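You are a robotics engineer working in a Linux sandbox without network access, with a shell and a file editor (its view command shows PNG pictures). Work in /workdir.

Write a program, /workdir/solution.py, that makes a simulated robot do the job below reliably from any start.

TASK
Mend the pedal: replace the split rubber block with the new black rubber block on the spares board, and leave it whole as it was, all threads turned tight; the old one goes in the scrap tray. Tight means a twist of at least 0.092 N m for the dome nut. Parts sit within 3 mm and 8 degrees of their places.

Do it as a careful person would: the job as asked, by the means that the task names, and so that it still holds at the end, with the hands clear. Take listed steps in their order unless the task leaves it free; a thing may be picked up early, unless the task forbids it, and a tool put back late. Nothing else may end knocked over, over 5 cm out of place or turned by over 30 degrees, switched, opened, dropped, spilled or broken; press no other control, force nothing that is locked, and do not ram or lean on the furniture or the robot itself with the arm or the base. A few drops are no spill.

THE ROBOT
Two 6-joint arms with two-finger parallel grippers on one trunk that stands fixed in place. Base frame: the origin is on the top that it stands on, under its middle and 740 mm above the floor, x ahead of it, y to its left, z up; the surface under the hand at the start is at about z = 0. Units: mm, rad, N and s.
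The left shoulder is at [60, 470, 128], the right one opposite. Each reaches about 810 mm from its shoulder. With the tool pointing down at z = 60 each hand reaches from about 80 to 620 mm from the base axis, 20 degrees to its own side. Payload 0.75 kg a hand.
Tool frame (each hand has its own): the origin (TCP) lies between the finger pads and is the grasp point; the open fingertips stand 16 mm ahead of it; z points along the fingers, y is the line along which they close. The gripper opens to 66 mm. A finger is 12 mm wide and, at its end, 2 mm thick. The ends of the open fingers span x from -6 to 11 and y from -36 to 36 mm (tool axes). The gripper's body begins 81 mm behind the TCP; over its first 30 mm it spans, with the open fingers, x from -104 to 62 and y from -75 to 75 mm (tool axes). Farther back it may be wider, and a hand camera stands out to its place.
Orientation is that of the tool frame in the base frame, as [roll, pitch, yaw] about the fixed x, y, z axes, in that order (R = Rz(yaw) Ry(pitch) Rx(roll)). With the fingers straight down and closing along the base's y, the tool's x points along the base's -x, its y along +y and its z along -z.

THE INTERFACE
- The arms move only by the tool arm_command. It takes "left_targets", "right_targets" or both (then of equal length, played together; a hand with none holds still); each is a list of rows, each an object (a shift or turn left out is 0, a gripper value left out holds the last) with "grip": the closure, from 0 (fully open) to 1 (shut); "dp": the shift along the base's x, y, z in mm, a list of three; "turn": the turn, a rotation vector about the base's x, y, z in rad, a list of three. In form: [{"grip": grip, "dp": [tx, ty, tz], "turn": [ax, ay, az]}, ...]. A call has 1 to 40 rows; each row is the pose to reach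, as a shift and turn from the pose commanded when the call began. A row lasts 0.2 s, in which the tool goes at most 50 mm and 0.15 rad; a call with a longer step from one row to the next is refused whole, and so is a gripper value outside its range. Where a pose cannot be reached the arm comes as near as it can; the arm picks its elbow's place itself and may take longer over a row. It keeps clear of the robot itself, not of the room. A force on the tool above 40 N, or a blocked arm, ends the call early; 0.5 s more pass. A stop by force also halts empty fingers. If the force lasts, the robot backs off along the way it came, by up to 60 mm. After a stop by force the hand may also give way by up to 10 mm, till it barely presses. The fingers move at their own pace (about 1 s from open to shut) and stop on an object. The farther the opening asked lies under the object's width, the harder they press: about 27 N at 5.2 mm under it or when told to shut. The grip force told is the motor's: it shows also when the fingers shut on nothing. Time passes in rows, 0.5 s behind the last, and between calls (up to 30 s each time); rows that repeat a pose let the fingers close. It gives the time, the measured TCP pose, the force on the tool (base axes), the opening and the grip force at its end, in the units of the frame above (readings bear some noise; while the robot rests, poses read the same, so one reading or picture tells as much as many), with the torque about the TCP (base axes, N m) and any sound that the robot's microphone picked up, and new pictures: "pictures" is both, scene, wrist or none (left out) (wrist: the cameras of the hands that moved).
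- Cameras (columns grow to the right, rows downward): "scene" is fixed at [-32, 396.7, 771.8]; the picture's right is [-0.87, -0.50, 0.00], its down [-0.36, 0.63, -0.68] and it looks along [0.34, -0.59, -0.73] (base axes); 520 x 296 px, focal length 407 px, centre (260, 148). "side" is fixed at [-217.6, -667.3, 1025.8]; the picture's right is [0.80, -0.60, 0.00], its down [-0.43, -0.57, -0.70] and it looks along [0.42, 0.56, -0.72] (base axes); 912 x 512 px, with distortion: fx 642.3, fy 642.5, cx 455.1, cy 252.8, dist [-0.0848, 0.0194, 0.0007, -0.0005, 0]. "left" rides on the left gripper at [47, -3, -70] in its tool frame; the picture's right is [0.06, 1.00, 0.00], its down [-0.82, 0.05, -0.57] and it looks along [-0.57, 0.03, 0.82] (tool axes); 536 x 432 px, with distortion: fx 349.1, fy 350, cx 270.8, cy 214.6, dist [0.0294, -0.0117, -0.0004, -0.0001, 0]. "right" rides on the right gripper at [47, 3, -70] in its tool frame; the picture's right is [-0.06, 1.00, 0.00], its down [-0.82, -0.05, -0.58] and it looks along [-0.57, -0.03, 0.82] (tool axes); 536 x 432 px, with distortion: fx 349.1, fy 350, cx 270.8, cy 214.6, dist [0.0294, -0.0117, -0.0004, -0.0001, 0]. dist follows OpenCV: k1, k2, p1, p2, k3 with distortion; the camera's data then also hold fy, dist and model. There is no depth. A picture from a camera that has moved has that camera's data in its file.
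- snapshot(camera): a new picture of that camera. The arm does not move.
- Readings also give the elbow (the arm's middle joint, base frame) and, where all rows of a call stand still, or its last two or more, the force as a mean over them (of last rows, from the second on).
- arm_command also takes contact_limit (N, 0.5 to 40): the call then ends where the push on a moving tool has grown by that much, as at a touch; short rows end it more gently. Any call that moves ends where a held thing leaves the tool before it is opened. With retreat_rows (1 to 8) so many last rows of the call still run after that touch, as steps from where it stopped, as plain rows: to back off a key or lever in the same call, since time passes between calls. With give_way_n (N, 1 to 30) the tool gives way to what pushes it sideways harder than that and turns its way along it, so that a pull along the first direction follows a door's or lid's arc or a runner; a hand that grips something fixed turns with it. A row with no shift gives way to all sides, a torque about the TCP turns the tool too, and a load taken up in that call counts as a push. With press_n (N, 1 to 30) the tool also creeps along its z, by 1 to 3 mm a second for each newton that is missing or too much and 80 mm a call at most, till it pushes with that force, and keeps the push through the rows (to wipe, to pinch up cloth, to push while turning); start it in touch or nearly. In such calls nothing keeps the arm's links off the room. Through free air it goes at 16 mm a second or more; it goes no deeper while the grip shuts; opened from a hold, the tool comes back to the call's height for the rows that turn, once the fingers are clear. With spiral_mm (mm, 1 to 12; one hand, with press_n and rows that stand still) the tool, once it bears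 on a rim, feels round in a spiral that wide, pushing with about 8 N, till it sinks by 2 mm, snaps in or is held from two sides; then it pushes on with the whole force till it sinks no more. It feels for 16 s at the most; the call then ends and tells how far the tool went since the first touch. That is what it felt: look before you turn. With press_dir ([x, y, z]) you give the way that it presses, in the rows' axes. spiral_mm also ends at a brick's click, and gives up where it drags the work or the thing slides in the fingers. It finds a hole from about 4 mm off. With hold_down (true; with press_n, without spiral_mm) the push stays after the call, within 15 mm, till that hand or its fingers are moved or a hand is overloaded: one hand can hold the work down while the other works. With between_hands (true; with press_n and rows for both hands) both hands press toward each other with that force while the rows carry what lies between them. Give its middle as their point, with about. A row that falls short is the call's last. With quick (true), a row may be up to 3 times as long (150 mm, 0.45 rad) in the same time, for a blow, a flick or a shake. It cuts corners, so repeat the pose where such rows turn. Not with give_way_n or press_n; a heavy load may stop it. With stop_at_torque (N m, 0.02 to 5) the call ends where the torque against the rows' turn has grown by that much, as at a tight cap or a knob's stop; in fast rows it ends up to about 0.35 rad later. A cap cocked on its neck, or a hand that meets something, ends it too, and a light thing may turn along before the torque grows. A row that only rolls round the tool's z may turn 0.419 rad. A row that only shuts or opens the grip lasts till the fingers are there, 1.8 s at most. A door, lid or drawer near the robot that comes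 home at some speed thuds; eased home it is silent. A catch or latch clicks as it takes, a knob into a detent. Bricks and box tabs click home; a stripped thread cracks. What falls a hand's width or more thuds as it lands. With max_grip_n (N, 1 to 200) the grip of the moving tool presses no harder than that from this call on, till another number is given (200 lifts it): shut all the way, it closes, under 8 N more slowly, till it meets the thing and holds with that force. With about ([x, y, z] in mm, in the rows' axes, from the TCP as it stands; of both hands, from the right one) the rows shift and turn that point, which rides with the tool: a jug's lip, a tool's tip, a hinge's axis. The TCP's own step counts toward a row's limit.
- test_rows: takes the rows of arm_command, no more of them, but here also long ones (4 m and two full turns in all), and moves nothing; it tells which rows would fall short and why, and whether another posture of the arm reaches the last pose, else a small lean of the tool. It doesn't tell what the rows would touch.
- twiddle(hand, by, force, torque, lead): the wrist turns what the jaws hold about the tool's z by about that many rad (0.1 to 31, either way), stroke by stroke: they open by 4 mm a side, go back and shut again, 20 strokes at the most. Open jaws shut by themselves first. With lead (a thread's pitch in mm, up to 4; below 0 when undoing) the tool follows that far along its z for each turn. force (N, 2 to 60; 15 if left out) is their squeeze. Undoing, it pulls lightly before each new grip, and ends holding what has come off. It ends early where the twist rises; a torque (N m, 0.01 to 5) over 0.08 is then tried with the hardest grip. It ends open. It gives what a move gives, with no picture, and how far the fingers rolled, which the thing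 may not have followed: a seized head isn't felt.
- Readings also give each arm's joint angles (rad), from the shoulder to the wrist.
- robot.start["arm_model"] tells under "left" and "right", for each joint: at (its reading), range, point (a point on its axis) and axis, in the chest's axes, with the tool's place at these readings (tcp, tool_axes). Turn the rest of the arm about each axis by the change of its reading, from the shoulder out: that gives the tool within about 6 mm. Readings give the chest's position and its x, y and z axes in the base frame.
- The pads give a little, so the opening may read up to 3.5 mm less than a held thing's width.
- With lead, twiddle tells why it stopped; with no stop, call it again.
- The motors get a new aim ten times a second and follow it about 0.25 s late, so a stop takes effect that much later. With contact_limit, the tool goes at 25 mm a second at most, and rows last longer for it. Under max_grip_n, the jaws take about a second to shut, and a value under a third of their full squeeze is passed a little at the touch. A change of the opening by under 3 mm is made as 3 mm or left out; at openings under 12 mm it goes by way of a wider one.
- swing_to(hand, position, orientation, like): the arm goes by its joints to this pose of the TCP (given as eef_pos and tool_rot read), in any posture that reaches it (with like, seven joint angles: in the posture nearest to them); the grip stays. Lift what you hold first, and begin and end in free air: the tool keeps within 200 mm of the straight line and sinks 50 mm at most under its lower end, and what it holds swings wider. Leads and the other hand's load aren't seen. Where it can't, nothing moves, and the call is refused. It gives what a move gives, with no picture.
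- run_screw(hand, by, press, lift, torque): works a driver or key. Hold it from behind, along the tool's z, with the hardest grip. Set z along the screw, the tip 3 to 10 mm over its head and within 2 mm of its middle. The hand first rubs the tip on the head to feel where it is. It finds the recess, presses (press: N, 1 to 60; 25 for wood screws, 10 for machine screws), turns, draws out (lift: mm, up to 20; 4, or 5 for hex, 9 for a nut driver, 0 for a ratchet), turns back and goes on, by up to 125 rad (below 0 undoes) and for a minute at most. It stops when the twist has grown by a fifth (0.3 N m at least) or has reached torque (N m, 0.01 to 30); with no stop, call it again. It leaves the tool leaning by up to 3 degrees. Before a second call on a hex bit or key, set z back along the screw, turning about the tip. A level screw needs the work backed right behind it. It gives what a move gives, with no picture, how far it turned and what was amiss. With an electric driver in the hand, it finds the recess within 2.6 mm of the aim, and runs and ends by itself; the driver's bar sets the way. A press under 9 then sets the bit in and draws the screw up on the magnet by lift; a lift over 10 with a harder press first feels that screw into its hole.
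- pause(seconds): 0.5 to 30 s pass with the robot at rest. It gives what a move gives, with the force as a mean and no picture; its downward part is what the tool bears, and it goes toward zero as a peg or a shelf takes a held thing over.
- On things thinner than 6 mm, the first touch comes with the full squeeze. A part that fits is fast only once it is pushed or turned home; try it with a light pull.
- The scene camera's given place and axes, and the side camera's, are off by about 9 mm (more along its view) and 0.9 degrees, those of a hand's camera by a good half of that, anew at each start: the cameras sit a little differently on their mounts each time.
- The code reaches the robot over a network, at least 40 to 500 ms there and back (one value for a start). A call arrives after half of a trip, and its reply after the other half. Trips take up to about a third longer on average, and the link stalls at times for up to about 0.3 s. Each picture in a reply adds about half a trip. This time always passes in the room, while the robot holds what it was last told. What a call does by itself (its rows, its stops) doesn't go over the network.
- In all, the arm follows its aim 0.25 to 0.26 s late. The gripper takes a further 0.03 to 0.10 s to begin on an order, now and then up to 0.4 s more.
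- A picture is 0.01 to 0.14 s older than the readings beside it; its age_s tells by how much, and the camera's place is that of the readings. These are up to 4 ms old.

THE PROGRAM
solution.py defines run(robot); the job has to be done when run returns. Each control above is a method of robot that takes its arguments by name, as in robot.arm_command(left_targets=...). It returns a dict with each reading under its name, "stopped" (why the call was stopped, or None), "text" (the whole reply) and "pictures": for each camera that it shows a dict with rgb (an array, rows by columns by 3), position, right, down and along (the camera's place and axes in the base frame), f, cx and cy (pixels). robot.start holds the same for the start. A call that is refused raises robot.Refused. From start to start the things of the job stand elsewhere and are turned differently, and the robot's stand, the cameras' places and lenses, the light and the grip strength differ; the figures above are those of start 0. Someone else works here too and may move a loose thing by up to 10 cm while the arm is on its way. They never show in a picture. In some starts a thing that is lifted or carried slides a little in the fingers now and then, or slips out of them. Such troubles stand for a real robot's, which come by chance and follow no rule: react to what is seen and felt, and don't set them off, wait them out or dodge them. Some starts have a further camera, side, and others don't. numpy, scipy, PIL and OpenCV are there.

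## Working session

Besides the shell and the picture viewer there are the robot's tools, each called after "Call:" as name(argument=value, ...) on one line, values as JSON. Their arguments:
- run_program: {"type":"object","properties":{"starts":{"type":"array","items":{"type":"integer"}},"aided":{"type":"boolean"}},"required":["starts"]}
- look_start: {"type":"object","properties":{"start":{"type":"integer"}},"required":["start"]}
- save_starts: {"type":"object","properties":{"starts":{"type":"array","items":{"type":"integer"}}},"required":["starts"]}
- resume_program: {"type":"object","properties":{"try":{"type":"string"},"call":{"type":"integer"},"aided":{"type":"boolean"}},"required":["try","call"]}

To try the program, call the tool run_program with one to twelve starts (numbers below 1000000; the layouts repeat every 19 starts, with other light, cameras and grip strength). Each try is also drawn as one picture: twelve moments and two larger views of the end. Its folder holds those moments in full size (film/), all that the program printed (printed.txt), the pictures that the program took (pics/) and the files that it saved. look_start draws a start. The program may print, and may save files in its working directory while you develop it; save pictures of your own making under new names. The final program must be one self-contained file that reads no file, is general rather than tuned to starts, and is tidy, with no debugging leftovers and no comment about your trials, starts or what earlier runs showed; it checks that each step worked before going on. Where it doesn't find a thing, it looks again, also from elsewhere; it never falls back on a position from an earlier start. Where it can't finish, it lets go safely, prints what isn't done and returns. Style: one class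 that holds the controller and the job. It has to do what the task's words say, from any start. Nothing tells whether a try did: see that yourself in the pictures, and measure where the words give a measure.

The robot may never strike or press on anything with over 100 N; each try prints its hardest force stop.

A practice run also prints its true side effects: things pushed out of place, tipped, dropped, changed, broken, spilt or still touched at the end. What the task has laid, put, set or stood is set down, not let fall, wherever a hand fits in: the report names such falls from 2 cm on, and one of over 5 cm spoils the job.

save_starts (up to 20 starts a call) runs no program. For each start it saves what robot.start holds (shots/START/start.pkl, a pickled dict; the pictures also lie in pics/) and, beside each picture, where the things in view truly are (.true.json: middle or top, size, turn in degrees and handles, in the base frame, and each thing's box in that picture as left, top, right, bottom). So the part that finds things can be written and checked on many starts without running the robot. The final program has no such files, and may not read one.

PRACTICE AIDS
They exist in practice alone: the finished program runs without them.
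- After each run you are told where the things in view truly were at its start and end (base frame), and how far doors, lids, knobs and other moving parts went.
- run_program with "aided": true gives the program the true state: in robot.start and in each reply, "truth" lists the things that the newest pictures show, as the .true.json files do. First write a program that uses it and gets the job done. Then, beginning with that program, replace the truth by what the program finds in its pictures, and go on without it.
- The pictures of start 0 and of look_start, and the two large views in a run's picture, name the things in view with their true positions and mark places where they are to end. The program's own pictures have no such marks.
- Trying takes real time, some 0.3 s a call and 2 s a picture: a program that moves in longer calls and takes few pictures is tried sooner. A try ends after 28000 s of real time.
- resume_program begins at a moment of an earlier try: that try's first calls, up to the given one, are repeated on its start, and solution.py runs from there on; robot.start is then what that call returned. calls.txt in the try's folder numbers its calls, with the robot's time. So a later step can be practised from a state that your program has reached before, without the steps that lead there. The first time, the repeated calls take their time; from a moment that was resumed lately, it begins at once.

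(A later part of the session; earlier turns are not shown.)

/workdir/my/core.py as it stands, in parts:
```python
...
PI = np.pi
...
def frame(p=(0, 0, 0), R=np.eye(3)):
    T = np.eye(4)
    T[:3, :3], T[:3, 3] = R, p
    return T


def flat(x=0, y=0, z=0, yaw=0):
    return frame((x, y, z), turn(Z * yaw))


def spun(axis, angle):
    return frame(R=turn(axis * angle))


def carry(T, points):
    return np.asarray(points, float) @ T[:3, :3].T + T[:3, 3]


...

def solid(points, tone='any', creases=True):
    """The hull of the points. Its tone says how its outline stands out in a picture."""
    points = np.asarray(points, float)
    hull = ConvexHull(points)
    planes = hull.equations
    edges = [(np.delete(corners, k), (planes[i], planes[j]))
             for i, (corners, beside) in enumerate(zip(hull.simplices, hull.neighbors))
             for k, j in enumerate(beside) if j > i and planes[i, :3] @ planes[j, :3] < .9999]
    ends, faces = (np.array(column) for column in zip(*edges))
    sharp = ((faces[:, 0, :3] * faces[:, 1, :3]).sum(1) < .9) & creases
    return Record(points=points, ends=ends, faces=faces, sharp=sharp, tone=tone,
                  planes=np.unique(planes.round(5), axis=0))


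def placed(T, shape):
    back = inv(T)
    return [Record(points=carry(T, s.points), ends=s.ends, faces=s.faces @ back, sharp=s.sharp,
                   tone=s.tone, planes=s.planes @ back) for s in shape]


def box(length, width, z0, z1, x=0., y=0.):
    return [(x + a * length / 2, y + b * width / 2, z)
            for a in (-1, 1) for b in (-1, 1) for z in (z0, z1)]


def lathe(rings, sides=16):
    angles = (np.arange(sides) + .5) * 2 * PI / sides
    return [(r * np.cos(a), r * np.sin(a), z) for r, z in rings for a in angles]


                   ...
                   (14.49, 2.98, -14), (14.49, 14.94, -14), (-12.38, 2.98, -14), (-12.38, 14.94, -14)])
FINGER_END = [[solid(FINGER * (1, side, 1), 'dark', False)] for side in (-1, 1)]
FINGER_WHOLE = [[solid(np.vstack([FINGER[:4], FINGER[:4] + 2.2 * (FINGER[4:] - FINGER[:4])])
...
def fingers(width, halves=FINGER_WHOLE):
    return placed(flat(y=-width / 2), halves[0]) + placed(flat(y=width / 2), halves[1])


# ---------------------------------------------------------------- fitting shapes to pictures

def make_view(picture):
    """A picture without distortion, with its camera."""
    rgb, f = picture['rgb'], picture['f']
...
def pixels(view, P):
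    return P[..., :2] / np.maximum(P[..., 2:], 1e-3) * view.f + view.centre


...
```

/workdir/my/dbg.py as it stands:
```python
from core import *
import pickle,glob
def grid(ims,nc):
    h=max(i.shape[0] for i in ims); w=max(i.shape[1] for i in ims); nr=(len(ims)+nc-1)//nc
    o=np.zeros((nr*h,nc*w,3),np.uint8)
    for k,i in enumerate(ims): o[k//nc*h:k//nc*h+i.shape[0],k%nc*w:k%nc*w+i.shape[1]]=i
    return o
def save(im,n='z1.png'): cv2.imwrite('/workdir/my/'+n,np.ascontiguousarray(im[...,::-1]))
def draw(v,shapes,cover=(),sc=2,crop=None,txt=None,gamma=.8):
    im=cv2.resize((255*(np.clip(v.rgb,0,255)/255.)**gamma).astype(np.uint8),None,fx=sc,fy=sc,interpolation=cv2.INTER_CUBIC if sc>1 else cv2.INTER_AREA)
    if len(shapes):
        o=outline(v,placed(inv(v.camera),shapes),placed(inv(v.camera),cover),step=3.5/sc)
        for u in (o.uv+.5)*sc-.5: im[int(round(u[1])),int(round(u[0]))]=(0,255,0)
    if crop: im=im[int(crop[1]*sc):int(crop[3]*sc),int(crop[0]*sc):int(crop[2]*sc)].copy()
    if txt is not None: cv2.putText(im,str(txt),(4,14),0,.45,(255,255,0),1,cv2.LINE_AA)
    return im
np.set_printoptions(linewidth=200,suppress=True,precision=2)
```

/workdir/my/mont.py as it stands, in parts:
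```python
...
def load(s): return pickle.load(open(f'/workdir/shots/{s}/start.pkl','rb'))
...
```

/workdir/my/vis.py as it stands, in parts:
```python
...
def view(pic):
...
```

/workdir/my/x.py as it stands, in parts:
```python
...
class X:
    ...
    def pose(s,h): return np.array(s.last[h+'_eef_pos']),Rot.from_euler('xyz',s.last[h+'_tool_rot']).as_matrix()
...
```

Call:
run_program(starts=[0,2,5,7,9,10,11,15,16,18])

```text
start 0: the program ran to its end; ended at 51 s after 24 calls; force stops 0; side effects: none; picture: runs/006_start0/film.png
truly, at the start (base frame, mm): pedal holder middle [328.0, 15.0, 67.0], turned -75.0 degrees; black rubber block middle [319.0, 48.0, 88.0], turned -75.0 degrees; black rubber block middle [365.0, 123.0, 33.0], turned -129.0 degrees; pedal end plate middle [328.0, 15.0, 126.0], turned -75.0 degrees; dome nut middle [319.0, 48.0, 132.0], turned -75.0 degrees; dome nut middle [337.0, -18.0, 132.0], turned -75.0 degrees; split rubber block middle [337.0, -18.0, 88.0], turned -75.0 degrees; scrap tray top [281.0, -192.0, 4.0], turned -92.0 degrees; scrap tray middle [281.0, -192.0, 15.0], turned -92.0 degrees; spares board middle [252.0, 207.0, 16.0], turned -88.0 degrees; pedal leaflet middle [537.0, -6.0, 133.0], turned -87.0 degrees; folded blue shorts middle [361.0, -460.0, 24.0], turned -89.0 degrees; folded orange t-shirt middle [360.0, 457.0, 31.0], turned -89.0 degrees; folded blue shorts middle [367.0, -454.0, 8.0], turned -91.0 degrees; folded orange t-shirt middle [368.0, 462.0, 10.0], turned -91.0 degrees
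truly, at the end (base frame, mm): pedal holder middle [328.0, 15.0, 67.0], turned -75.0 degrees; black rubber block middle [319.0, 48.0, 88.0], turned -75.0 degrees; black rubber block middle [365.0, 123.0, 33.0], turned -129.0 degrees; pedal end plate middle [328.0, 15.0, 126.0], turned -75.0 degrees; dome nut middle [319.0, 48.0, 132.0], turned -75.0 degrees; dome nut middle [337.0, -18.0, 132.0], turned -75.0 degrees; split rubber block middle [337.0, -18.0, 88.0], turned -75.0 degrees; scrap tray top [281.0, -192.0, 4.0], turned -92.0 degrees; folded orange t-shirt middle [360.0, 457.0, 31.0], turned -89.0 degrees; folded blue shorts middle [361.0, -460.0, 24.0], turned -89.0 degrees; folded blue shorts middle [367.0, -454.0, 8.0], turned -91.0 degrees; folded orange t-shirt middle [368.0, 462.0, 10.0], turned -91.0 degrees; spares board middle [252.0, 207.0, 16.0], turned -88.0 degrees; scrap tray middle [281.0, -192.0, 15.0], turned -92.0 degrees; blue shorts middle [622.0, 416.0, 34.0], its own corners (two of the hem, then the upper outer ends) [[573.0, 425.0, 1.0], [580.0, 306.0, 1.0], [688.0, 294.0, 4.0], [714.0, 443.0, 3.0]], the middle of its top edge [642.0, 338.0, 1.0], 18% lying open; orange t-shirt middle [634.0, -355.0, 35.0], its own corners (two of the hem, then the upper outer ends) [[553.0, -350.0, 2.0], [629.0, -332.0, 1.0], [650.0, -453.0, 1.0], [573.0, -282.0, 3.0]], the middle of its top edge [726.0, -407.0, 2.0], 17% lying open

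start 2: the program ran to its end; ended at 50 s after 24 calls; force stops 0; side effects: none; picture: runs/006_start2/film.png
truly, at the start (base frame, mm): pedal holder middle [347.0, -36.0, 67.0], turned -113.0 degrees; black rubber block middle [360.0, -5.0, 88.0], turned -113.0 degrees; black rubber block middle [226.0, 148.0, 45.0], turned 156.0 degrees; pedal end plate middle [347.0, -36.0, 126.0], turned -113.0 degrees; dome nut middle [360.0, -5.0, 132.0], turned -113.0 degrees; dome nut middle [334.0, -67.0, 132.0], turned -113.0 degrees; split rubber block middle [334.0, -67.0, 88.0], turned -113.0 degrees; scrap tray top [257.0, -227.0, 4.0], turned -101.0 degrees; spares board middle [260.0, 159.0, 16.0], turned -95.0 degrees; scrap tray middle [257.0, -227.0, 15.0], turned -101.0 degrees; pedal leaflet middle [550.0, -23.0, 133.0], turned -90.0 degrees; folded orange t-shirt middle [360.0, 407.0, 31.0], turned -89.0 degrees; folded orange t-shirt middle [368.0, 412.0, 10.0], turned -91.0 degrees
truly, at the end (base frame, mm): pedal holder middle [347.0, -36.0, 67.0], turned -113.0 degrees; black rubber block middle [360.0, -5.0, 88.0], turned -113.0 degrees; black rubber block middle [226.0, 148.0, 45.0], turned 156.0 degrees; pedal end plate middle [347.0, -36.0, 126.0], turned -113.0 degrees; dome nut middle [360.0, -5.0, 132.0], turned -113.0 degrees; dome nut middle [334.0, -67.0, 132.0], turned -113.0 degrees; split rubber block middle [334.0, -67.0, 88.0], turned -113.0 degrees; scrap tray top [257.0, -227.0, 4.0], turned -101.0 degrees; folded orange t-shirt middle [360.0, 407.0, 31.0], turned -89.0 degrees; folded blue shorts middle [361.0, -510.0, 24.0], turned -89.0 degrees; folded orange t-shirt middle [368.0, 412.0, 10.0], turned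 -91.0 degrees; folded blue shorts middle [367.0, -504.0, 8.0], turned -91.0 degrees; scrap tray middle [257.0, -227.0, 15.0], turned -101.0 degrees; spares board middle [260.0, 159.0, 16.0], turned -95.0 degrees; blue shorts middle [622.0, 366.0, 34.0], its own corners (two of the hem, then the upper outer ends) [[573.0, 375.0, 1.0], [580.0, 256.0, 1.0], [688.0, 244.0, 4.0], [714.0, 393.0, 3.0]], the middle of its top edge [642.0, 288.0, 1.0], 18% lying open

start 5: the program ran to its end; ended at 48 s after 24 calls; force stops 0; side effects: none; picture: runs/006_start5/film.png
truly, at the start (base frame, mm): pedal holder middle [361.0, 63.0, 67.0], turned -105.0 degrees; black rubber block middle [369.0, 95.0, 88.0], turned -105.0 degrees; black rubber block middle [224.0, 13.0, 33.0], turned 48.0 degrees; pedal end plate middle [361.0, 63.0, 126.0], turned -105.0 degrees; dome nut middle [369.0, 95.0, 132.0], turned -105.0 degrees; dome nut middle [352.0, 30.0, 132.0], turned -105.0 degrees; split rubber block middle [352.0, 30.0, 88.0], turned -105.0 degrees; scrap tray top [293.0, -118.0, 4.0], turned -74.0 degrees; scrap tray middle [293.0, -118.0, 15.0], turned -74.0 degrees; spares board middle [264.0, 261.0, 16.0], turned -84.0 degrees; pedal leaflet middle [545.0, 75.0, 133.0], turned -89.0 degrees; folded blue shorts middle [361.0, -410.0, 24.0], turned -89.0 degrees; folded blue shorts middle [367.0, -404.0, 8.0], turned -91.0 degrees
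truly, at the end (base frame, mm): pedal holder middle [361.0, 63.0, 67.0], turned -105.0 degrees; black rubber block middle [369.0, 95.0, 88.0], turned -105.0 degrees; black rubber block middle [224.0, 13.0, 33.0], turned 48.0 degrees; pedal end plate middle [361.0, 63.0, 126.0], turned -105.0 degrees; dome nut middle [369.0, 95.0, 132.0], turned -105.0 degrees; dome nut middle [352.0, 30.0, 132.0], turned -105.0 degrees; split rubber block middle [352.0, 30.0, 88.0], turned -105.0 degrees; scrap tray top [293.0, -118.0, 4.0], turned -74.0 degrees; folded blue shorts middle [361.0, -410.0, 24.0], turned -89.0 degrees; folded orange t-shirt middle [360.0, 507.0, 31.0], turned -89.0 degrees; folded blue shorts middle [367.0, -404.0, 8.0], turned -91.0 degrees; folded orange t-shirt middle [368.0, 512.0, 10.0], turned -91.0 degrees; spares board middle [264.0, 261.0, 16.0], turned -84.0 degrees; scrap tray middle [293.0, -118.0, 15.0], turned -74.0 degrees; blue shorts middle [622.0, 466.0, 34.0], its own corners (two of the hem, then the upper outer ends) [[573.0, 475.0, 1.0], [580.0, 356.0, 1.0], [688.0, 344.0, 4.0], [714.0, 493.0, 3.0]], the middle of its top edge [642.0, 388.0, 1.0], 18% lying open

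start 7: the program ran to its end; ended at 38 s after 24 calls; force stops 0; side effects: none; picture: runs/006_start7/film.png
truly, at the start (base frame, mm): pedal holder middle [163.0, 112.0, 67.0], turned -67.0 degrees; black rubber block middle [150.0, 143.0, 88.0], turned -67.0 degrees; black rubber block middle [326.0, 92.0, 33.0], turned -75.0 degrees; pedal end plate middle [163.0, 112.0, 126.0], turned -67.0 degrees; dome nut middle [150.0, 143.0, 132.0], turned -67.0 degrees; dome nut middle [177.0, 80.0, 132.0], turned -67.0 degrees; split rubber block middle [177.0, 80.0, 88.0], turned -67.0 degrees; scrap tray top [262.0, -76.0, 4.0], turned -108.0 degrees; spares board middle [247.0, 327.0, 16.0], turned -93.0 degrees; folded blue shorts middle [361.0, -360.0, 24.0], turned -89.0 degrees; folded blue shorts middle [367.0, -354.0, 8.0], turned -91.0 degrees; pedal leaflet middle [525.0, 108.0, 133.0], turned -74.0 degrees; folded orange t-shirt middle [360.0, 557.0, 31.0], turned -89.0 degrees; folded orange t-shirt middle [368.0, 562.0, 10.0], turned -91.0 degrees
truly, at the end (base frame, mm): pedal holder middle [163.0, 112.0, 67.0], turned -67.0 degrees; black rubber block middle [150.0, 143.0, 88.0], turned -67.0 degrees; black rubber block middle [326.0, 92.0, 33.0], turned -75.0 degrees; pedal end plate middle [163.0, 112.0, 126.0], turned -67.0 degrees; dome nut middle [150.0, 143.0, 132.0], turned -67.0 degrees; dome nut middle [177.0, 80.0, 132.0], turned -67.0 degrees; split rubber block middle [177.0, 80.0, 88.0], turned -67.0 degrees; scrap tray top [262.0, -76.0, 4.0], turned -108.0 degrees; folded blue shorts middle [361.0, -360.0, 24.0], turned -89.0 degrees; folded blue shorts middle [367.0, -354.0, 8.0], turned -91.0 degrees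; spares board middle [247.0, 327.0, 16.0], turned -93.0 degrees; folded orange t-shirt middle [360.0, 557.0, 31.0], turned -89.0 degrees; folded orange t-shirt middle [368.0, 562.0, 10.0], turned -91.0 degrees; pedal leaflet middle [525.0, 108.0, 133.0], turned -74.0 degrees; scrap tray middle [262.0, -76.0, 15.0], turned -108.0 degrees; blue shorts middle [622.0, 516.0, 34.0], its own corners (two of the hem, then the upper outer ends) [[573.0, 525.0, 1.0], [580.0, 406.0, 1.0], [688.0, 394.0, 4.0], [714.0, 543.0, 3.0]], the middle of its top edge [642.0, 438.0, 1.0], 18% lying open

start 9: the program ran to its end; ended at 44 s after 24 calls; force stops 0; side effects: none; picture: runs/006_start9/film.png
truly, at the start (base frame, mm): pedal holder middle [261.0, 62.0, 67.0], turned -103.0 degrees; black rubber block middle [269.0, 95.0, 88.0], turned -103.0 degrees; black rubber block middle [331.0, 283.0, 33.0], turned -12.0 degrees; pedal end plate middle [261.0, 62.0, 126.0], turned -103.0 degrees; dome nut middle [269.0, 95.0, 132.0], turned -103.0 degrees; dome nut middle [254.0, 29.0, 132.0], turned -103.0 degrees; split rubber block middle [254.0, 29.0, 88.0], turned -103.0 degrees; scrap tray top [226.0, -121.0, 4.0], turned -73.0 degrees; scrap tray middle [226.0, -121.0, 15.0], turned -73.0 degrees; spares board middle [208.0, 262.0, 16.0], turned -92.0 degrees; pedal leaflet middle [494.0, 109.0, 133.0], turned -89.0 degrees; folded orange t-shirt middle [309.0, 507.0, 31.0], turned -89.0 degrees; folded orange t-shirt middle [318.0, 512.0, 10.0], turned -91.0 degrees; folded blue shorts middle [311.0, -410.0, 24.0], turned -89.0 degrees; folded blue shorts middle [317.0, -404.0, 8.0], turned -91.0 degrees
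truly, at the end (base frame, mm): pedal holder middle [261.0, 62.0, 67.0], turned -103.0 degrees; black rubber block middle [269.0, 95.0, 88.0], turned -103.0 degrees; black rubber block middle [331.0, 283.0, 33.0], turned -12.0 degrees; pedal end plate middle [261.0, 62.0, 126.0], turned -103.0 degrees; dome nut middle [269.0, 95.0, 132.0], turned -103.0 degrees; dome nut middle [254.0, 29.0, 132.0], turned -103.0 degrees; split rubber block middle [254.0, 29.0, 88.0], turned -103.0 degrees; scrap tray top [226.0, -121.0, 4.0], turned -73.0 degrees; folded blue shorts middle [311.0, -410.0, 24.0], turned -89.0 degrees; folded orange t-shirt middle [309.0, 507.0, 31.0], turned -89.0 degrees; folded blue shorts middle [317.0, -404.0, 8.0], turned -91.0 degrees; folded orange t-shirt middle [318.0, 512.0, 10.0], turned -91.0 degrees; spares board middle [208.0, 262.0, 16.0], turned -92.0 degrees; blue shorts middle [572.0, 467.0, 34.0], its own corners (two of the hem, then the upper outer ends) [[523.0, 475.0, 1.0], [530.0, 356.0, 1.0], [637.0, 345.0, 4.0], [663.0, 493.0, 3.0]], the middle of its top edge [592.0, 388.0, 1.0], 18% lying open; orange t-shirt middle [584.0, -305.0, 35.0], its own corners (two of the hem, then the upper outer ends) [[503.0, -300.0, 2.0], [579.0, -282.0, 1.0], [600.0, -403.0, 1.0], [523.0, -232.0, 3.0]], the middle of its top edge [676.0, -357.0, 2.0], 17% lying open; scrap tray middle [226.0, -121.0, 15.0], turned -73.0 degrees

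start 10: the program ran to its end; ended at 40 s after 24 calls; force stops 0; side effects: none; picture: runs/006_start10/film.png
truly, at the start (base frame, mm): pedal holder middle [165.0, 61.0, 67.0], turned -79.0 degrees; black rubber block middle [159.0, 95.0, 88.0], turned -79.0 degrees; black rubber block middle [108.0, 241.0, 12.0], turned 179.0 degrees; pedal end plate middle [165.0, 61.0, 126.0], turned -79.0 degrees; dome nut middle [159.0, 95.0, 132.0], turned -79.0 degrees; dome nut middle [172.0, 28.0, 132.0], turned -79.0 degrees; split rubber block middle [172.0, 28.0, 88.0], turned -79.0 degrees; scrap tray top [229.0, -129.0, 4.0], turned -77.0 degrees; spares board middle [232.0, 257.0, 16.0], turned -100.0 degrees; folded blue shorts middle [311.0, -410.0, 24.0], turned -89.0 degrees; folded orange t-shirt middle [310.0, 507.0, 31.0], turned -89.0 degrees; folded blue shorts middle [317.0, -404.0, 8.0], turned -91.0 degrees; folded orange t-shirt middle [318.0, 512.0, 10.0], turned -91.0 degrees; pedal leaflet middle [487.0, 69.0, 133.0], turned -83.0 degrees; blue shorts middle [572.0, 466.0, 34.0], its own corners (two of the hem, then the upper outer ends) [[523.0, 475.0, 1.0], [530.0, 356.0, 1.0], [638.0, 344.0, 4.0], [664.0, 493.0, 3.0]], the middle of its top edge [592.0, 388.0, 1.0], 18% lying open; orange t-shirt middle [584.0, -305.0, 35.0], its own corners (two of the hem, then the upper outer ends) [[503.0, -300.0, 2.0], [579.0, -282.0, 1.0], [600.0, -403.0, 1.0], [523.0, -232.0, 3.0]], the middle of its top edge [676.0, -357.0, 2.0], 17% lying open
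truly, at the end (base frame, mm): pedal holder middle [165.0, 61.0, 67.0], turned -79.0 degrees; black rubber block middle [159.0, 95.0, 88.0], turned -79.0 degrees; black rubber block middle [108.0, 241.0, 12.0], turned 179.0 degrees; pedal end plate middle [165.0, 61.0, 126.0], turned -79.0 degrees; dome nut middle [159.0, 95.0, 132.0], turned -79.0 degrees; dome nut middle [172.0, 28.0, 132.0], turned -79.0 degrees; split rubber block middle [172.0, 28.0, 88.0], turned -79.0 degrees; scrap tray top [229.0, -129.0, 4.0], turned -77.0 degrees; folded blue shorts middle [311.0, -410.0, 24.0], turned -89.0 degrees; folded orange t-shirt middle [310.0, 507.0, 31.0], turned -89.0 degrees; folded blue shorts middle [317.0, -404.0, 8.0], turned -91.0 degrees; folded orange t-shirt middle [318.0, 512.0, 10.0], turned -91.0 degrees; spares board middle [232.0, 257.0, 16.0], turned -100.0 degrees; blue shorts middle [572.0, 466.0, 34.0], its own corners (two of the hem, then the upper outer ends) [[523.0, 475.0, 1.0], [530.0, 356.0, 1.0], [638.0, 344.0, 4.0], [664.0, 493.0, 3.0]], the middle of its top edge [592.0, 388.0, 1.0], 18% lying open; scrap tray middle [229.0, -129.0, 15.0], turned -77.0 degrees; orange t-shirt middle [584.0, -305.0, 35.0], its own corners (two of the hem, then the upper outer ends) [[503.0, -300.0, 2.0], [579.0, -282.0, 1.0], [600.0, -403.0, 1.0], [523.0, -232.0, 3.0]], the middle of its top edge [676.0, -357.0, 2.0], 17% lying open

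start 11: the program ran to its end; ended at 37 s after 24 calls; force stops 0; side effects: none; picture: runs/006_start11/film.png
truly, at the start (base frame, mm): pedal holder middle [131.0, 74.0, 67.0], turned -76.0 degrees; black rubber block middle [122.0, 107.0, 88.0], turned -76.0 degrees; black rubber block middle [224.0, 114.0, 12.0], turned -12.0 degrees; pedal end plate middle [131.0, 74.0, 126.0], turned -76.0 degrees; dome nut middle [122.0, 107.0, 132.0], turned -76.0 degrees; dome nut middle [139.0, 41.0, 132.0], turned -76.0 degrees; split rubber block middle [139.0, 41.0, 88.0], turned -76.0 degrees; scrap tray top [219.0, -108.0, 4.0], turned -76.0 degrees; folded orange t-shirt middle [310.0, 507.0, 31.0], turned -89.0 degrees; folded blue shorts middle [311.0, -410.0, 24.0], turned -89.0 degrees; folded orange t-shirt middle [318.0, 512.0, 10.0], turned -91.0 degrees; folded blue shorts middle [317.0, -404.0, 8.0], turned -91.0 degrees; spares board middle [246.0, 258.0, 16.0], turned -91.0 degrees; blue shorts middle [572.0, 466.0, 34.0], its own corners (two of the hem, then the upper outer ends) [[523.0, 475.0, 1.0], [530.0, 356.0, 1.0], [638.0, 344.0, 4.0], [664.0, 493.0, 3.0]], the middle of its top edge [592.0, 388.0, 1.0], 18% lying open; pedal leaflet middle [475.0, 98.0, 133.0], turned -94.0 degrees; orange t-shirt middle [584.0, -305.0, 35.0], its own corners (two of the hem, then the upper outer ends) [[503.0, -300.0, 2.0], [579.0, -282.0, 1.0], [600.0, -403.0, 1.0], [523.0, -232.0, 3.0]], the middle of its top edge [676.0, -357.0, 2.0], 17% lying open
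truly, at the end (base frame, mm): pedal holder middle [131.0, 74.0, 67.0], turned -76.0 degrees; black rubber block middle [122.0, 107.0, 88.0], turned -76.0 degrees; black rubber block middle [224.0, 114.0, 12.0], turned -12.0 degrees; pedal end plate middle [131.0, 74.0, 126.0], turned -76.0 degrees; dome nut middle [122.0, 107.0, 132.0], turned -76.0 degrees; dome nut middle [139.0, 41.0, 132.0], turned -76.0 degrees; split rubber block middle [139.0, 41.0, 88.0], turned -76.0 degrees; scrap tray top [219.0, -108.0, 4.0], turned -76.0 degrees; folded blue shorts middle [311.0, -410.0, 24.0], turned -89.0 degrees; folded blue shorts middle [317.0, -404.0, 8.0], turned -91.0 degrees; folded orange t-shirt middle [310.0, 507.0, 31.0], turned -89.0 degrees; folded orange t-shirt middle [318.0, 512.0, 10.0], turned -91.0 degrees; spares board middle [246.0, 258.0, 16.0], turned -91.0 degrees; blue shorts middle [572.0, 466.0, 34.0], its own corners (two of the hem, then the upper outer ends) [[523.0, 475.0, 1.0], [530.0, 356.0, 1.0], [638.0, 344.0, 4.0], [664.0, 493.0, 3.0]], the middle of its top edge [592.0, 388.0, 1.0], 18% lying open; orange t-shirt middle [584.0, -305.0, 35.0], its own corners (two of the hem, then the upper outer ends) [[503.0, -300.0, 2.0], [579.0, -282.0, 1.0], [600.0, -403.0, 1.0], [523.0, -232.0, 3.0]], the middle of its top edge [676.0, -357.0, 2.0], 17% lying open; scrap tray middle [219.0, -108.0, 15.0], turned -76.0 degrees

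start 15: the program ran to its end; ended at 38 s after 24 calls; force stops 0; side effects: none; picture: runs/006_start15/film.png
truly, at the start (base frame, mm): pedal holder middle [282.0, -81.0, 67.0], turned -101.0 degrees; black rubber block middle [289.0, -47.0, 88.0], turned -101.0 degrees; black rubber block middle [299.0, 66.0, 45.0], turned -24.0 degrees; pedal end plate middle [282.0, -81.0, 126.0], turned -101.0 degrees; dome nut middle [289.0, -47.0, 132.0], turned -101.0 degrees; dome nut middle [276.0, -114.0, 132.0], turned -101.0 degrees; split rubber block middle [276.0, -114.0, 88.0], turned -101.0 degrees; scrap tray top [258.0, -265.0, 4.0], turned -84.0 degrees; folded orange t-shirt middle [359.0, 357.0, 31.0], turned -89.0 degrees; folded orange t-shirt middle [368.0, 362.0, 10.0], turned -91.0 degrees; scrap tray middle [258.0, -265.0, 15.0], turned -84.0 degrees; folded blue shorts middle [361.0, -560.0, 24.0], turned -89.0 degrees; folded blue shorts middle [367.0, -554.0, 8.0], turned -91.0 degrees; blue shorts middle [622.0, 317.0, 34.0], its own corners (two of the hem, then the upper outer ends) [[573.0, 325.0, 1.0], [580.0, 206.0, 1.0], [687.0, 195.0, 4.0], [713.0, 343.0, 3.0]], the middle of its top edge [642.0, 238.0, 1.0], 18% lying open; inner tube box middle [440.0, 650.0, -48.0], turned -97.0 degrees; pedal leaflet middle [526.0, -61.0, 133.0], turned -91.0 degrees
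truly, at the end (base frame, mm): pedal holder middle [282.0, -81.0, 67.0], turned -101.0 degrees; black rubber block middle [289.0, -47.0, 88.0], turned -101.0 degrees; black rubber block middle [299.0, 66.0, 45.0], turned -24.0 degrees; pedal end plate middle [282.0, -81.0, 126.0], turned -101.0 degrees; dome nut middle [289.0, -47.0, 132.0], turned -101.0 degrees; dome nut middle [276.0, -114.0, 132.0], turned -101.0 degrees; split rubber block middle [276.0, -114.0, 88.0], turned -101.0 degrees; scrap tray top [258.0, -265.0, 4.0], turned -84.0 degrees; folded orange t-shirt middle [359.0, 357.0, 31.0], turned -89.0 degrees; folded orange t-shirt middle [368.0, 362.0, 10.0], turned -91.0 degrees; folded blue shorts middle [361.0, -560.0, 24.0], turned -89.0 degrees; scrap tray middle [258.0, -265.0, 15.0], turned -84.0 degrees; folded blue shorts middle [367.0, -554.0, 8.0], turned -91.0 degrees; spares board middle [267.0, 117.0, 16.0], turned -75.0 degrees; blue shorts middle [622.0, 317.0, 34.0], its own corners (two of the hem, then the upper outer ends) [[573.0, 325.0, 1.0], [580.0, 206.0, 1.0], [687.0, 195.0, 4.0], [713.0, 343.0, 3.0]], the middle of its top edge [642.0, 238.0, 1.0], 18% lying open; orange t-shirt middle [634.0, -455.0, 35.0], its own corners (two of the hem, then the upper outer ends) [[554.0, -450.0, 2.0], [629.0, -432.0, 1.0], [651.0, -553.0, 1.0], [573.0, -382.0, 3.0]], the middle of its top edge [726.0, -507.0, 2.0], 17% lying open

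start 16: the program ran to its end; ended at 49 s after 24 calls; force stops 0; side effects: none; picture: runs/006_start16/film.png
truly, at the start (base frame, mm): pedal holder middle [139.0, 115.0, 67.0], turned -120.0 degrees; black rubber block middle [157.0, 144.0, 88.0], turned -120.0 degrees; black rubber block middle [322.0, 344.0, 33.0], turned -40.0 degrees; pedal end plate middle [139.0, 115.0, 126.0], turned -120.0 degrees; dome nut middle [157.0, 144.0, 132.0], turned -120.0 degrees; dome nut middle [122.0, 85.0, 132.0], turned -120.0 degrees; split rubber block middle [122.0, 85.0, 88.0], turned -120.0 degrees; scrap tray top [196.0, -78.0, 4.0], turned -78.0 degrees; folded orange t-shirt middle [310.0, 557.0, 31.0], turned -89.0 degrees; folded orange t-shirt middle [318.0, 562.0, 10.0], turned -91.0 degrees; folded blue shorts middle [311.0, -360.0, 24.0], turned -89.0 degrees; folded blue shorts middle [317.0, -354.0, 8.0], turned -91.0 degrees; spares board middle [220.0, 308.0, 16.0], turned -90.0 degrees; blue shorts middle [572.0, 516.0, 34.0], its own corners (two of the hem, then the upper outer ends) [[523.0, 525.0, 1.0], [530.0, 406.0, 1.0], [638.0, 394.0, 4.0], [664.0, 543.0, 3.0]], the middle of its top edge [592.0, 438.0, 1.0], 18% lying open; pedal leaflet middle [479.0, 105.0, 133.0], turned -84.0 degrees
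truly, at the end (base frame, mm): pedal holder middle [139.0, 115.0, 67.0], turned -120.0 degrees; black rubber block middle [157.0, 144.0, 88.0], turned -120.0 degrees; black rubber block middle [322.0, 344.0, 33.0], turned -40.0 degrees; pedal end plate middle [139.0, 115.0, 126.0], turned -120.0 degrees; dome nut middle [157.0, 144.0, 132.0], turned -120.0 degrees; dome nut middle [122.0, 85.0, 132.0], turned -120.0 degrees; split rubber block middle [122.0, 85.0, 88.0], turned -120.0 degrees; scrap tray top [196.0, -78.0, 4.0], turned -78.0 degrees; folded blue shorts middle [311.0, -360.0, 24.0], turned -89.0 degrees; folded blue shorts middle [317.0, -354.0, 8.0], turned -91.0 degrees; folded orange t-shirt middle [310.0, 557.0, 31.0], turned -89.0 degrees; spares board middle [220.0, 308.0, 16.0], turned -90.0 degrees; folded orange t-shirt middle [318.0, 562.0, 10.0], turned -91.0 degrees; blue shorts middle [572.0, 516.0, 34.0], its own corners (two of the hem, then the upper outer ends) [[523.0, 525.0, 1.0], [530.0, 406.0, 1.0], [638.0, 394.0, 4.0], [664.0, 543.0, 3.0]], the middle of its top edge [592.0, 438.0, 1.0], 18% lying open; pedal leaflet middle [479.0, 105.0, 133.0], turned -84.0 degrees; orange t-shirt middle [584.0, -255.0, 35.0], its own corners (two of the hem, then the upper outer ends) [[503.0, -250.0, 2.0], [579.0, -232.0, 1.0], [600.0, -353.0, 1.0], [523.0, -182.0, 3.0]], the middle of its top edge [676.0, -307.0, 2.0], 17% lying open

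start 18: the program ran to its end; ended at 44 s after 24 calls; force stops 0; side effects: none; picture: runs/006_start18/film.png
truly, at the start (base frame, mm): pedal holder middle [360.0, 34.0, 67.0], turned -87.0 degrees; black rubber block middle [358.0, 68.0, 88.0], turned -87.0 degrees; black rubber block middle [315.0, 190.0, 45.0], turned -128.0 degrees; pedal end plate middle [360.0, 34.0, 126.0], turned -87.0 degrees; dome nut middle [358.0, 68.0, 132.0], turned -87.0 degrees; dome nut middle [362.0, 0.0, 132.0], turned -87.0 degrees; split rubber block middle [362.0, 0.0, 88.0], turned -87.0 degrees; scrap tray top [245.0, -137.0, 4.0], turned -92.0 degrees; scrap tray middle [245.0, -137.0, 15.0], turned -92.0 degrees; spares board middle [268.0, 223.0, 16.0], turned -84.0 degrees; pedal leaflet middle [542.0, 20.0, 133.0], turned -89.0 degrees; folded orange t-shirt middle [359.0, 457.0, 31.0], turned -89.0 degrees; folded orange t-shirt middle [368.0, 462.0, 10.0], turned -91.0 degrees
truly, at the end (base frame, mm): pedal holder middle [360.0, 34.0, 67.0], turned -87.0 degrees; black rubber block middle [358.0, 68.0, 88.0], turned -87.0 degrees; black rubber block middle [315.0, 190.0, 45.0], turned -128.0 degrees; pedal end plate middle [360.0, 34.0, 126.0], turned -87.0 degrees; dome nut middle [358.0, 68.0, 132.0], turned -87.0 degrees; dome nut middle [362.0, 0.0, 132.0], turned -87.0 degrees; split rubber block middle [362.0, 0.0, 88.0], turned -87.0 degrees; scrap tray top [245.0, -137.0, 4.0], turned -92.0 degrees; folded orange t-shirt middle [359.0, 457.0, 31.0], turned -89.0 degrees; folded blue shorts middle [361.0, -460.0, 24.0], turned -89.0 degrees; folded blue shorts middle [367.0, -454.0, 8.0], turned -91.0 degrees; folded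 orange t-shirt middle [368.0, 462.0, 10.0], turned -91.0 degrees; spares board middle [268.0, 223.0, 16.0], turned -84.0 degrees; scrap tray middle [245.0, -137.0, 15.0], turned -92.0 degrees; blue shorts middle [622.0, 417.0, 34.0], its own corners (two of the hem, then the upper outer ends) [[573.0, 425.0, 1.0], [580.0, 306.0, 1.0], [687.0, 295.0, 4.0], [713.0, 443.0, 3.0]], the middle of its top edge [642.0, 338.0, 1.0], 18% lying open; orange t-shirt middle [634.0, -355.0, 35.0], its own corners (two of the hem, then the upper outer ends) [[553.0, -350.0, 2.0], [629.0, -332.0, 1.0], [650.0, -453.0, 1.0], [573.0, -282.0, 3.0]], the middle of its top edge [726.0, -407.0, 2.0], 17% lying open
```

```bash
cd /workdir/my; head -8 ../runs/006_start0/log.txt | cut -c1-250; cat > t1.py <<'E'
from job import *
from dbg import *
import sys
def st(s): return pickle.load(open(f'/workdir/runs/006_start{s}/state.pkl','rb'))[0]
if __name__=='__main__':
    ims=[]
    for s in sys.argv[1:]:
        ims+=[draw(v,[],sc=.55,txt=f'{s}.{k}',gamma=1) for k,v in enumerate(st(s).views)]
    save(grid(ims,5))
E
python t1.py 0 11
```

```text
#1 arm l r22  t 5.2 p [289.3, 400.9, 305.2] F [3.3, -1.2, 2.3] Tz -0.04 w 66.0 g 0.0 q6 -0.019 
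#2 arm r r22  t 10.5 p [289.3, -401.1, 303.8] F [3.5, 0.9, 3.2] Tz 0.01 w 66.0 g 0.1 q6 -0.01 
#3 arm l r7  t 12.8 p [349.6, 378.8, 303.0] F [-3.6, 1.6, -3.6] Tz 0.0 w 66.0 g 0.1 q6 0.009 
#4 snapshot {'camera': 'left'} 
#5 arm l r8  t 15.7 p [281.4, 239.0, 309.0] F [-3.2, 2.9, -3.3] Tz -0.01 w 66.0 g 0.0 q6 0.0 
#6 snapshot {'camera': 'left'} 
#7 arm l r8  t 18.8 p [146.8, 161.4, 305.8] F [1.0, -2.2, 2.1] Tz -0.04 w 66.0 g 0.0 q6 -0.003 
#8 snapshot {'camera': 'left'} 
```

View /workdir/my/z1.png

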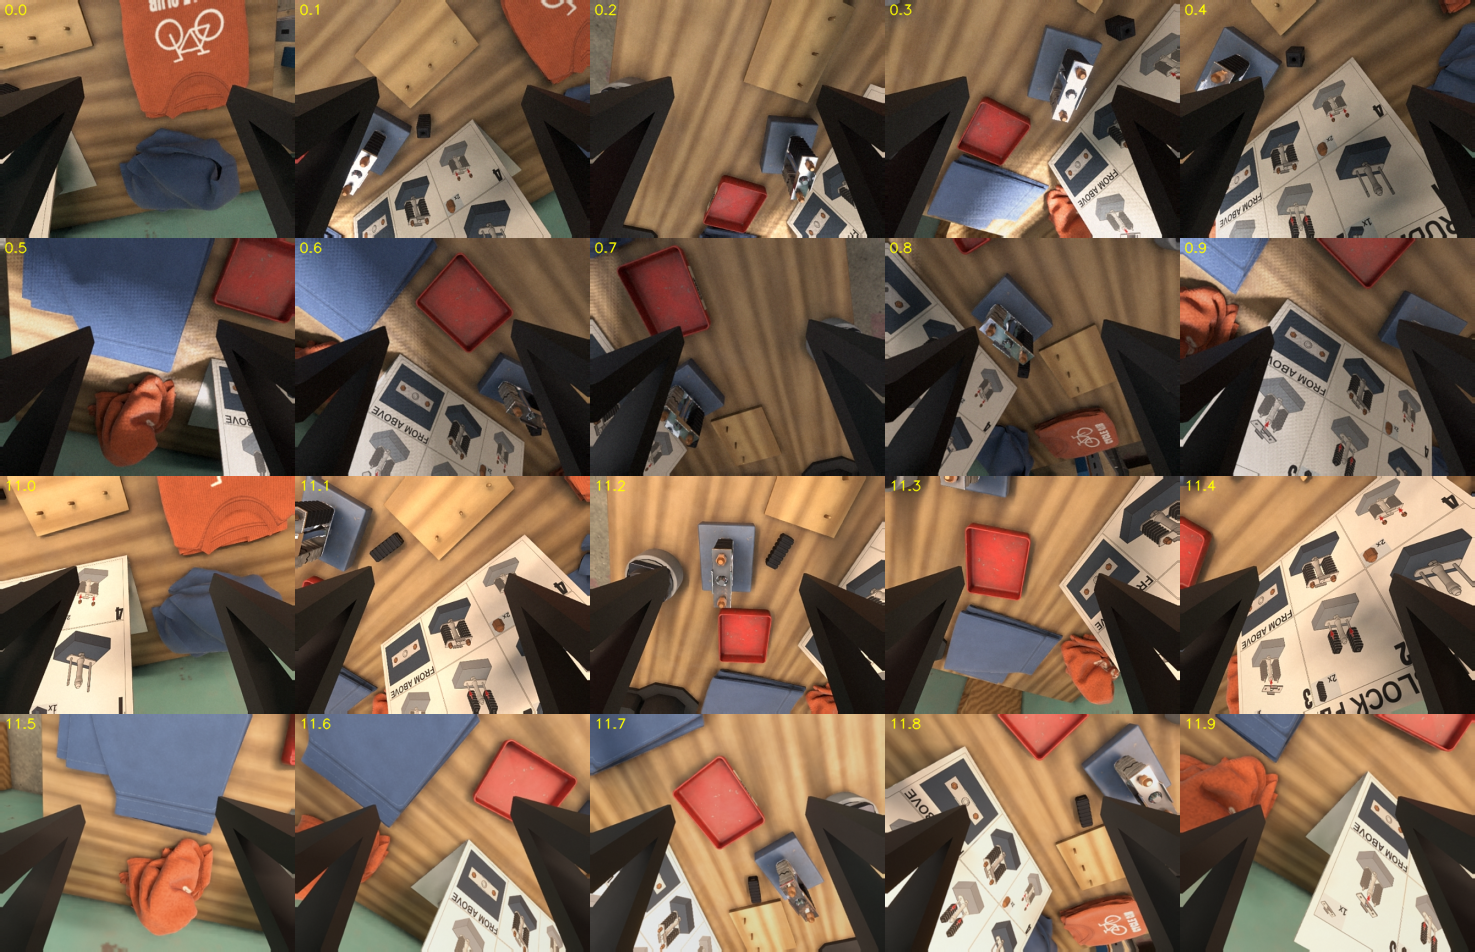

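```bash
cd /workdir/my; cat > t2.py <<'E'
from t1 import *
from scipy.ndimage import gaussian_filter
ims=[]
for s in (0,2,5,7,9,10,11,15,16,18):
    j=st(s)
    for a in j.arms:
        V=[v for v in j.views if v.arm is a]
        L=np.log(np.vstack([cv2.GaussianBlur(v.rgb,(0,0),1)[::2,::2].reshape(-1,3) for v in V])+8.)
        ok=L.mean(1)>np.log(55); L=L[ok]
        u,w=L[:,0]-L[:,1],L[:,1]-L[:,2]
        H,_,_=np.histogram2d(w,u,bins=(140,140),range=((-.8,1.),(-.6,1.5)))
        im=np.clip(np.log(H+1)/9*255,0,255).astype(np.uint8)[::-1]
        im=cv2.applyColorMap(cv2.resize(im,(280,240),interpolation=0),cv2.COLORMAP_INFERNO)[...,::-1].copy()
        for t in np.arange(-.5,1.5,.5):
            x=int((t+.6)/2.1*280); im[::4,x]=120
        for t in np.arange(-.5,1.,.5):
            y=239-int((t+.8)/1.8*240); im[y,::4]=120
        cv2.putText(im,f'{s}{a.name[0]}',(4,14),0,.5,(255,255,255),1); ims.append(im)
save(grid(ims,5))
E
python t2.py
```

```text
(no output)
```

View /workdir/my/z1.png

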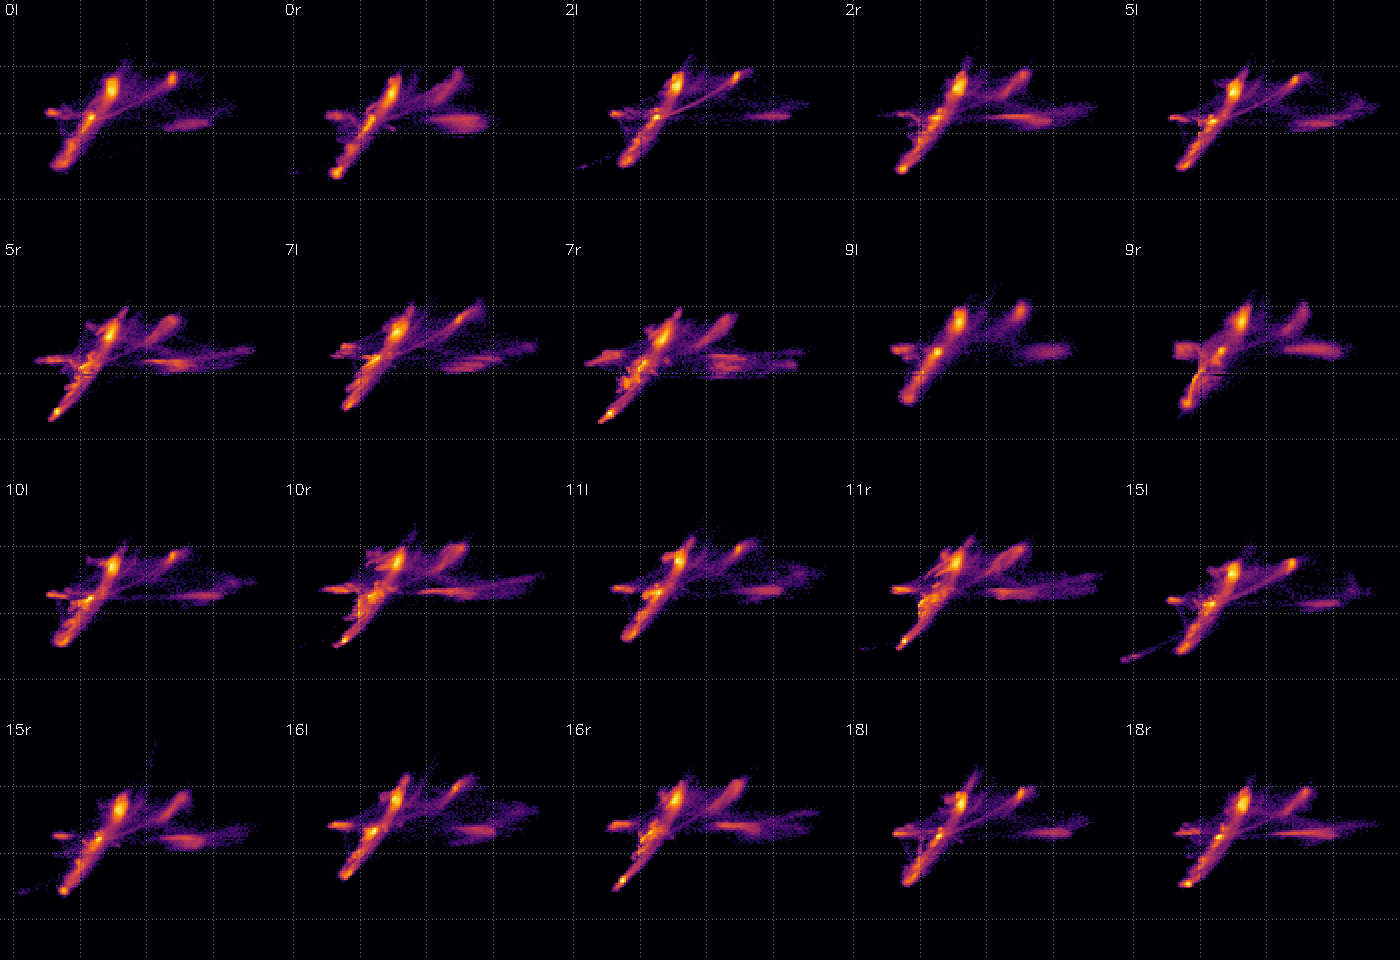

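```bash
cd /workdir/my; python - <<'E'
s=open('core.py').read()
s=s.replace('''def solid(points, tone='any', creases=True):
    """The hull of the points. Its tone says how its outline stands out in a picture."""''','''def solid(points, tone='any', creases=True, cut=None):
    """The hull of the points. Its tone says how its outline stands out in a picture.

    cut: a height at which it is only cut off, and has no edges.
    """''')
s=s.replace('''    ends, faces = (np.array(column) for column in zip(*edges))
''','''    edges = [edge for edge in edges if (points[edge[0], 2] != cut).any()]
    ends, faces = (np.array(column) for column in zip(*edges))
''')
s=s.replace("'dark', False)] for side in (-1, 1)]","'dark', False, -14)] for side in (-1, 1)]")
s=s.replace('''

# ---------------------------------------------------------------- fitting shapes to pictures
''','''

# The pedal's frame stands on the table under its middle, with x along the row of rods.
RODS, BLOCK_SEAT, PLATE_SEAT, NUT_SEAT = 34., 88., 121., 124.
HOLDER = [solid(box(128.8, 98.8, 0, 35), 'blue')]
SPINDLE = [solid(lathe([(7.6, 124.4), (3.9, 134)]))]
BLOCK = [solid(box(23.5, 23.5, -33, 33), 'dark', False)]
SPLIT_BLOCK = [solid(box(23.5, 23.5, -33, 33), 'any', False)]
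PLATE = [solid(box(93.4, 26.4, 0, 3.4))] + [solid(box(35.7, 1.4, 0, 10.7, y=y)) for y in (-13.8, 13.8)]
NUT = [solid(lathe([(6.95, 0), (6.95, 10.5)], 6)), solid(lathe([(5.6, 10.5), (3.05, 15.5)]))]
TRAY = [solid(box(150, 120, 0, 30), 'red')]


# ---------------------------------------------------------------- fitting shapes to pictures
''')
s+='''

# ---------------------------------------------------------------- finding things by their colour

def painted(view, shape):
    """The pixels that a shape covers."""
    image = np.zeros(view.rgb.shape[:2], np.uint8)
    to_camera = inv(view.camera)
    for s in shape:
        P = carry(to_camera, s.points)
        P = P[P[:, 2] > 5]
        if len(P) > 2:
            corners = np.round(np.clip(pixels(view, P), -3e4, 3e4) * 8).astype(np.int32)
            cv2.fillConvexPoly(image, cv2.convexHull(corners), 1, shift=3)
    return image > 0


def grown(mask, by):
    return cv2.dilate(mask.astype(np.uint8), np.ones((2 * by + 1,) * 2, np.uint8)) > 0


def ground(view, uv, height):
    """Where a pixel's ray comes down to a height."""
    ray = view.camera[:3, :3] @ np.r_[(uv - view.centre) / view.f, 1]
    return view.camera[:3, 3] + ray * (height - view.camera[2, 3]) / min(ray[2], -.1)


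def colours(view):
    """Masks of the colours that tell the things apart."""
    level = np.log(cv2.GaussianBlur(view.rgb, (0, 0), 1) + np.float32(8))
    red, yellow = level[..., 0] - level[..., 1], level[..., 1] - level[..., 2]
    light = level.mean(2)
    wood = (np.hypot(red - .27, yellow - .34) < .15) & (light > 4)
    light -= np.median(light[wood]) if wood.sum() > 2000 else 4.8
    lit = light > -1.
    return {'wood': wood & lit, 'dark': light < -.75,
            'blue': (red + yellow < -.02) & (yellow < .02) & lit,
            'red': (red - 1.2 * yellow > .28) & (yellow < .28),
            'white': (np.hypot(red - .09, yellow - .1) < .11) & (light > -.1)}


def match(view, shape, tone, rests, period, cover=()):
    """Poses on the table in which a shape fills a patch of its colour, the best first.

    rests: the ways it may stand, as poses over the origin; period: the turn that leaves it the same.
    """
    clear = ~grown(painted(view, cover), 3)
    mask = colours(view)[tone] & clear
    body = [s for s in shape if s.tone == tone]
    rest = [s for s in shape if s.tone != tone]
    points = np.vstack([s.points for s in body])
    middle = points.mean(0)
    window = [Record(points=middle + (points - middle) * 1.25 + np.sign(points - middle) * 4)]

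    def shown(T, part):
        return painted(view, [Record(points=carry(T, s.points)) for s in part])

    def centre(patch):
        m = cv2.moments(patch.view(np.uint8), True)
        return np.array([m['m10'], m['m01']]) / max(m['m00'], 1)

    def slide(T, rounds):
        for _ in range(rounds):
            seen = clear & ~shown(T, rest)
            whole = shown(T, body)
            expected, patch = whole & seen, shown(T, window) & seen & mask
            if not expected.any() or not patch.any():
                return Record(pose=T, overlap=0., area=0)
            height = carry(T, middle)[2]
            shift = ground(view, centre(patch), height) - ground(view, centre(expected), height)
            T = frame(shift * (1, 1, 0)) @ T
        area = (expected & patch).sum()
        return Record(pose=T, overlap=area / (expected | patch).sum(), area=area)

    found = []
    count, _, stats, centres = cv2.connectedComponentsWithStats(grown(mask, 1).view(np.uint8))
    for k in np.argsort(-stats[1:, 4])[:8] + 1:
        trials = []
        for T in rests:
            spot = ground(view, centres[k], carry(T, middle)[2])
            full = shown(flat(*spot[:2]) @ T, body).sum()
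            if spot[0] < FAR_EDGE and .15 * full < stats[k, 4] < 3 * full:
                trials += [slide(flat(*spot[:2], 0, yaw) @ T, 3) for yaw in np.arange(0, period, PI / 8)]
        if trials:
            best = max(trials, key=lambda m: m.overlap)
            for step in (PI / 16, PI / 32):
                p = best.pose[:3, 3]
                best = max((slide(frame(p) @ spun(Z, a) @ frame(-p) @ best.pose, 3) for a in (-step, 0, step)),
                           key=lambda m: m.overlap)
            found.append(best)
    return sorted(found, key=lambda m: -m.overlap)
'''
s=s.replace("HOLDER = [solid","FAR_EDGE = 520.\nHOLDER = [solid")
open('core.py','w').write(s)
E
cat > t3.py <<'E'
from t1 import *
ims=[]
for s,k in ((0,3),(0,8),(11,2),(11,8),(7,7),(5,8),(18,3),(9,3),(15,8),(10,1)):
    j=st(s); v=j.views[k]; c=colours(v); o=np.full(v.rgb.shape,128,np.uint8)
    for n,col in dict(wood=(200,160,90),white=(255,255,255),dark=(0,0,0),blue=(0,0,255),red=(255,0,0)).items(): o[c[n]]=col
    o[painted(v,placed(v.camera@inv(v.arm.mount),fingers(v.width)))]//=np.uint8(1); 
    m=painted(v,placed(v.camera@inv(v.arm.mount),fingers(v.width))); o[m,1]=np.maximum(o[m,1],90)
    ims.append((draw(v,[],sc=.55,txt=f'{s}.{k}',gamma=1),cv2.resize(o,None,fx=.55,fy=.55,interpolation=cv2.INTER_AREA)))
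save(grid([a for a,b in ims[:5]]+[b for a,b in ims[:5]]+[a for a,b in ims[5:]]+[b for a,b in ims[5:]],5))
E
python t3.py
```

```text
(no output)
```

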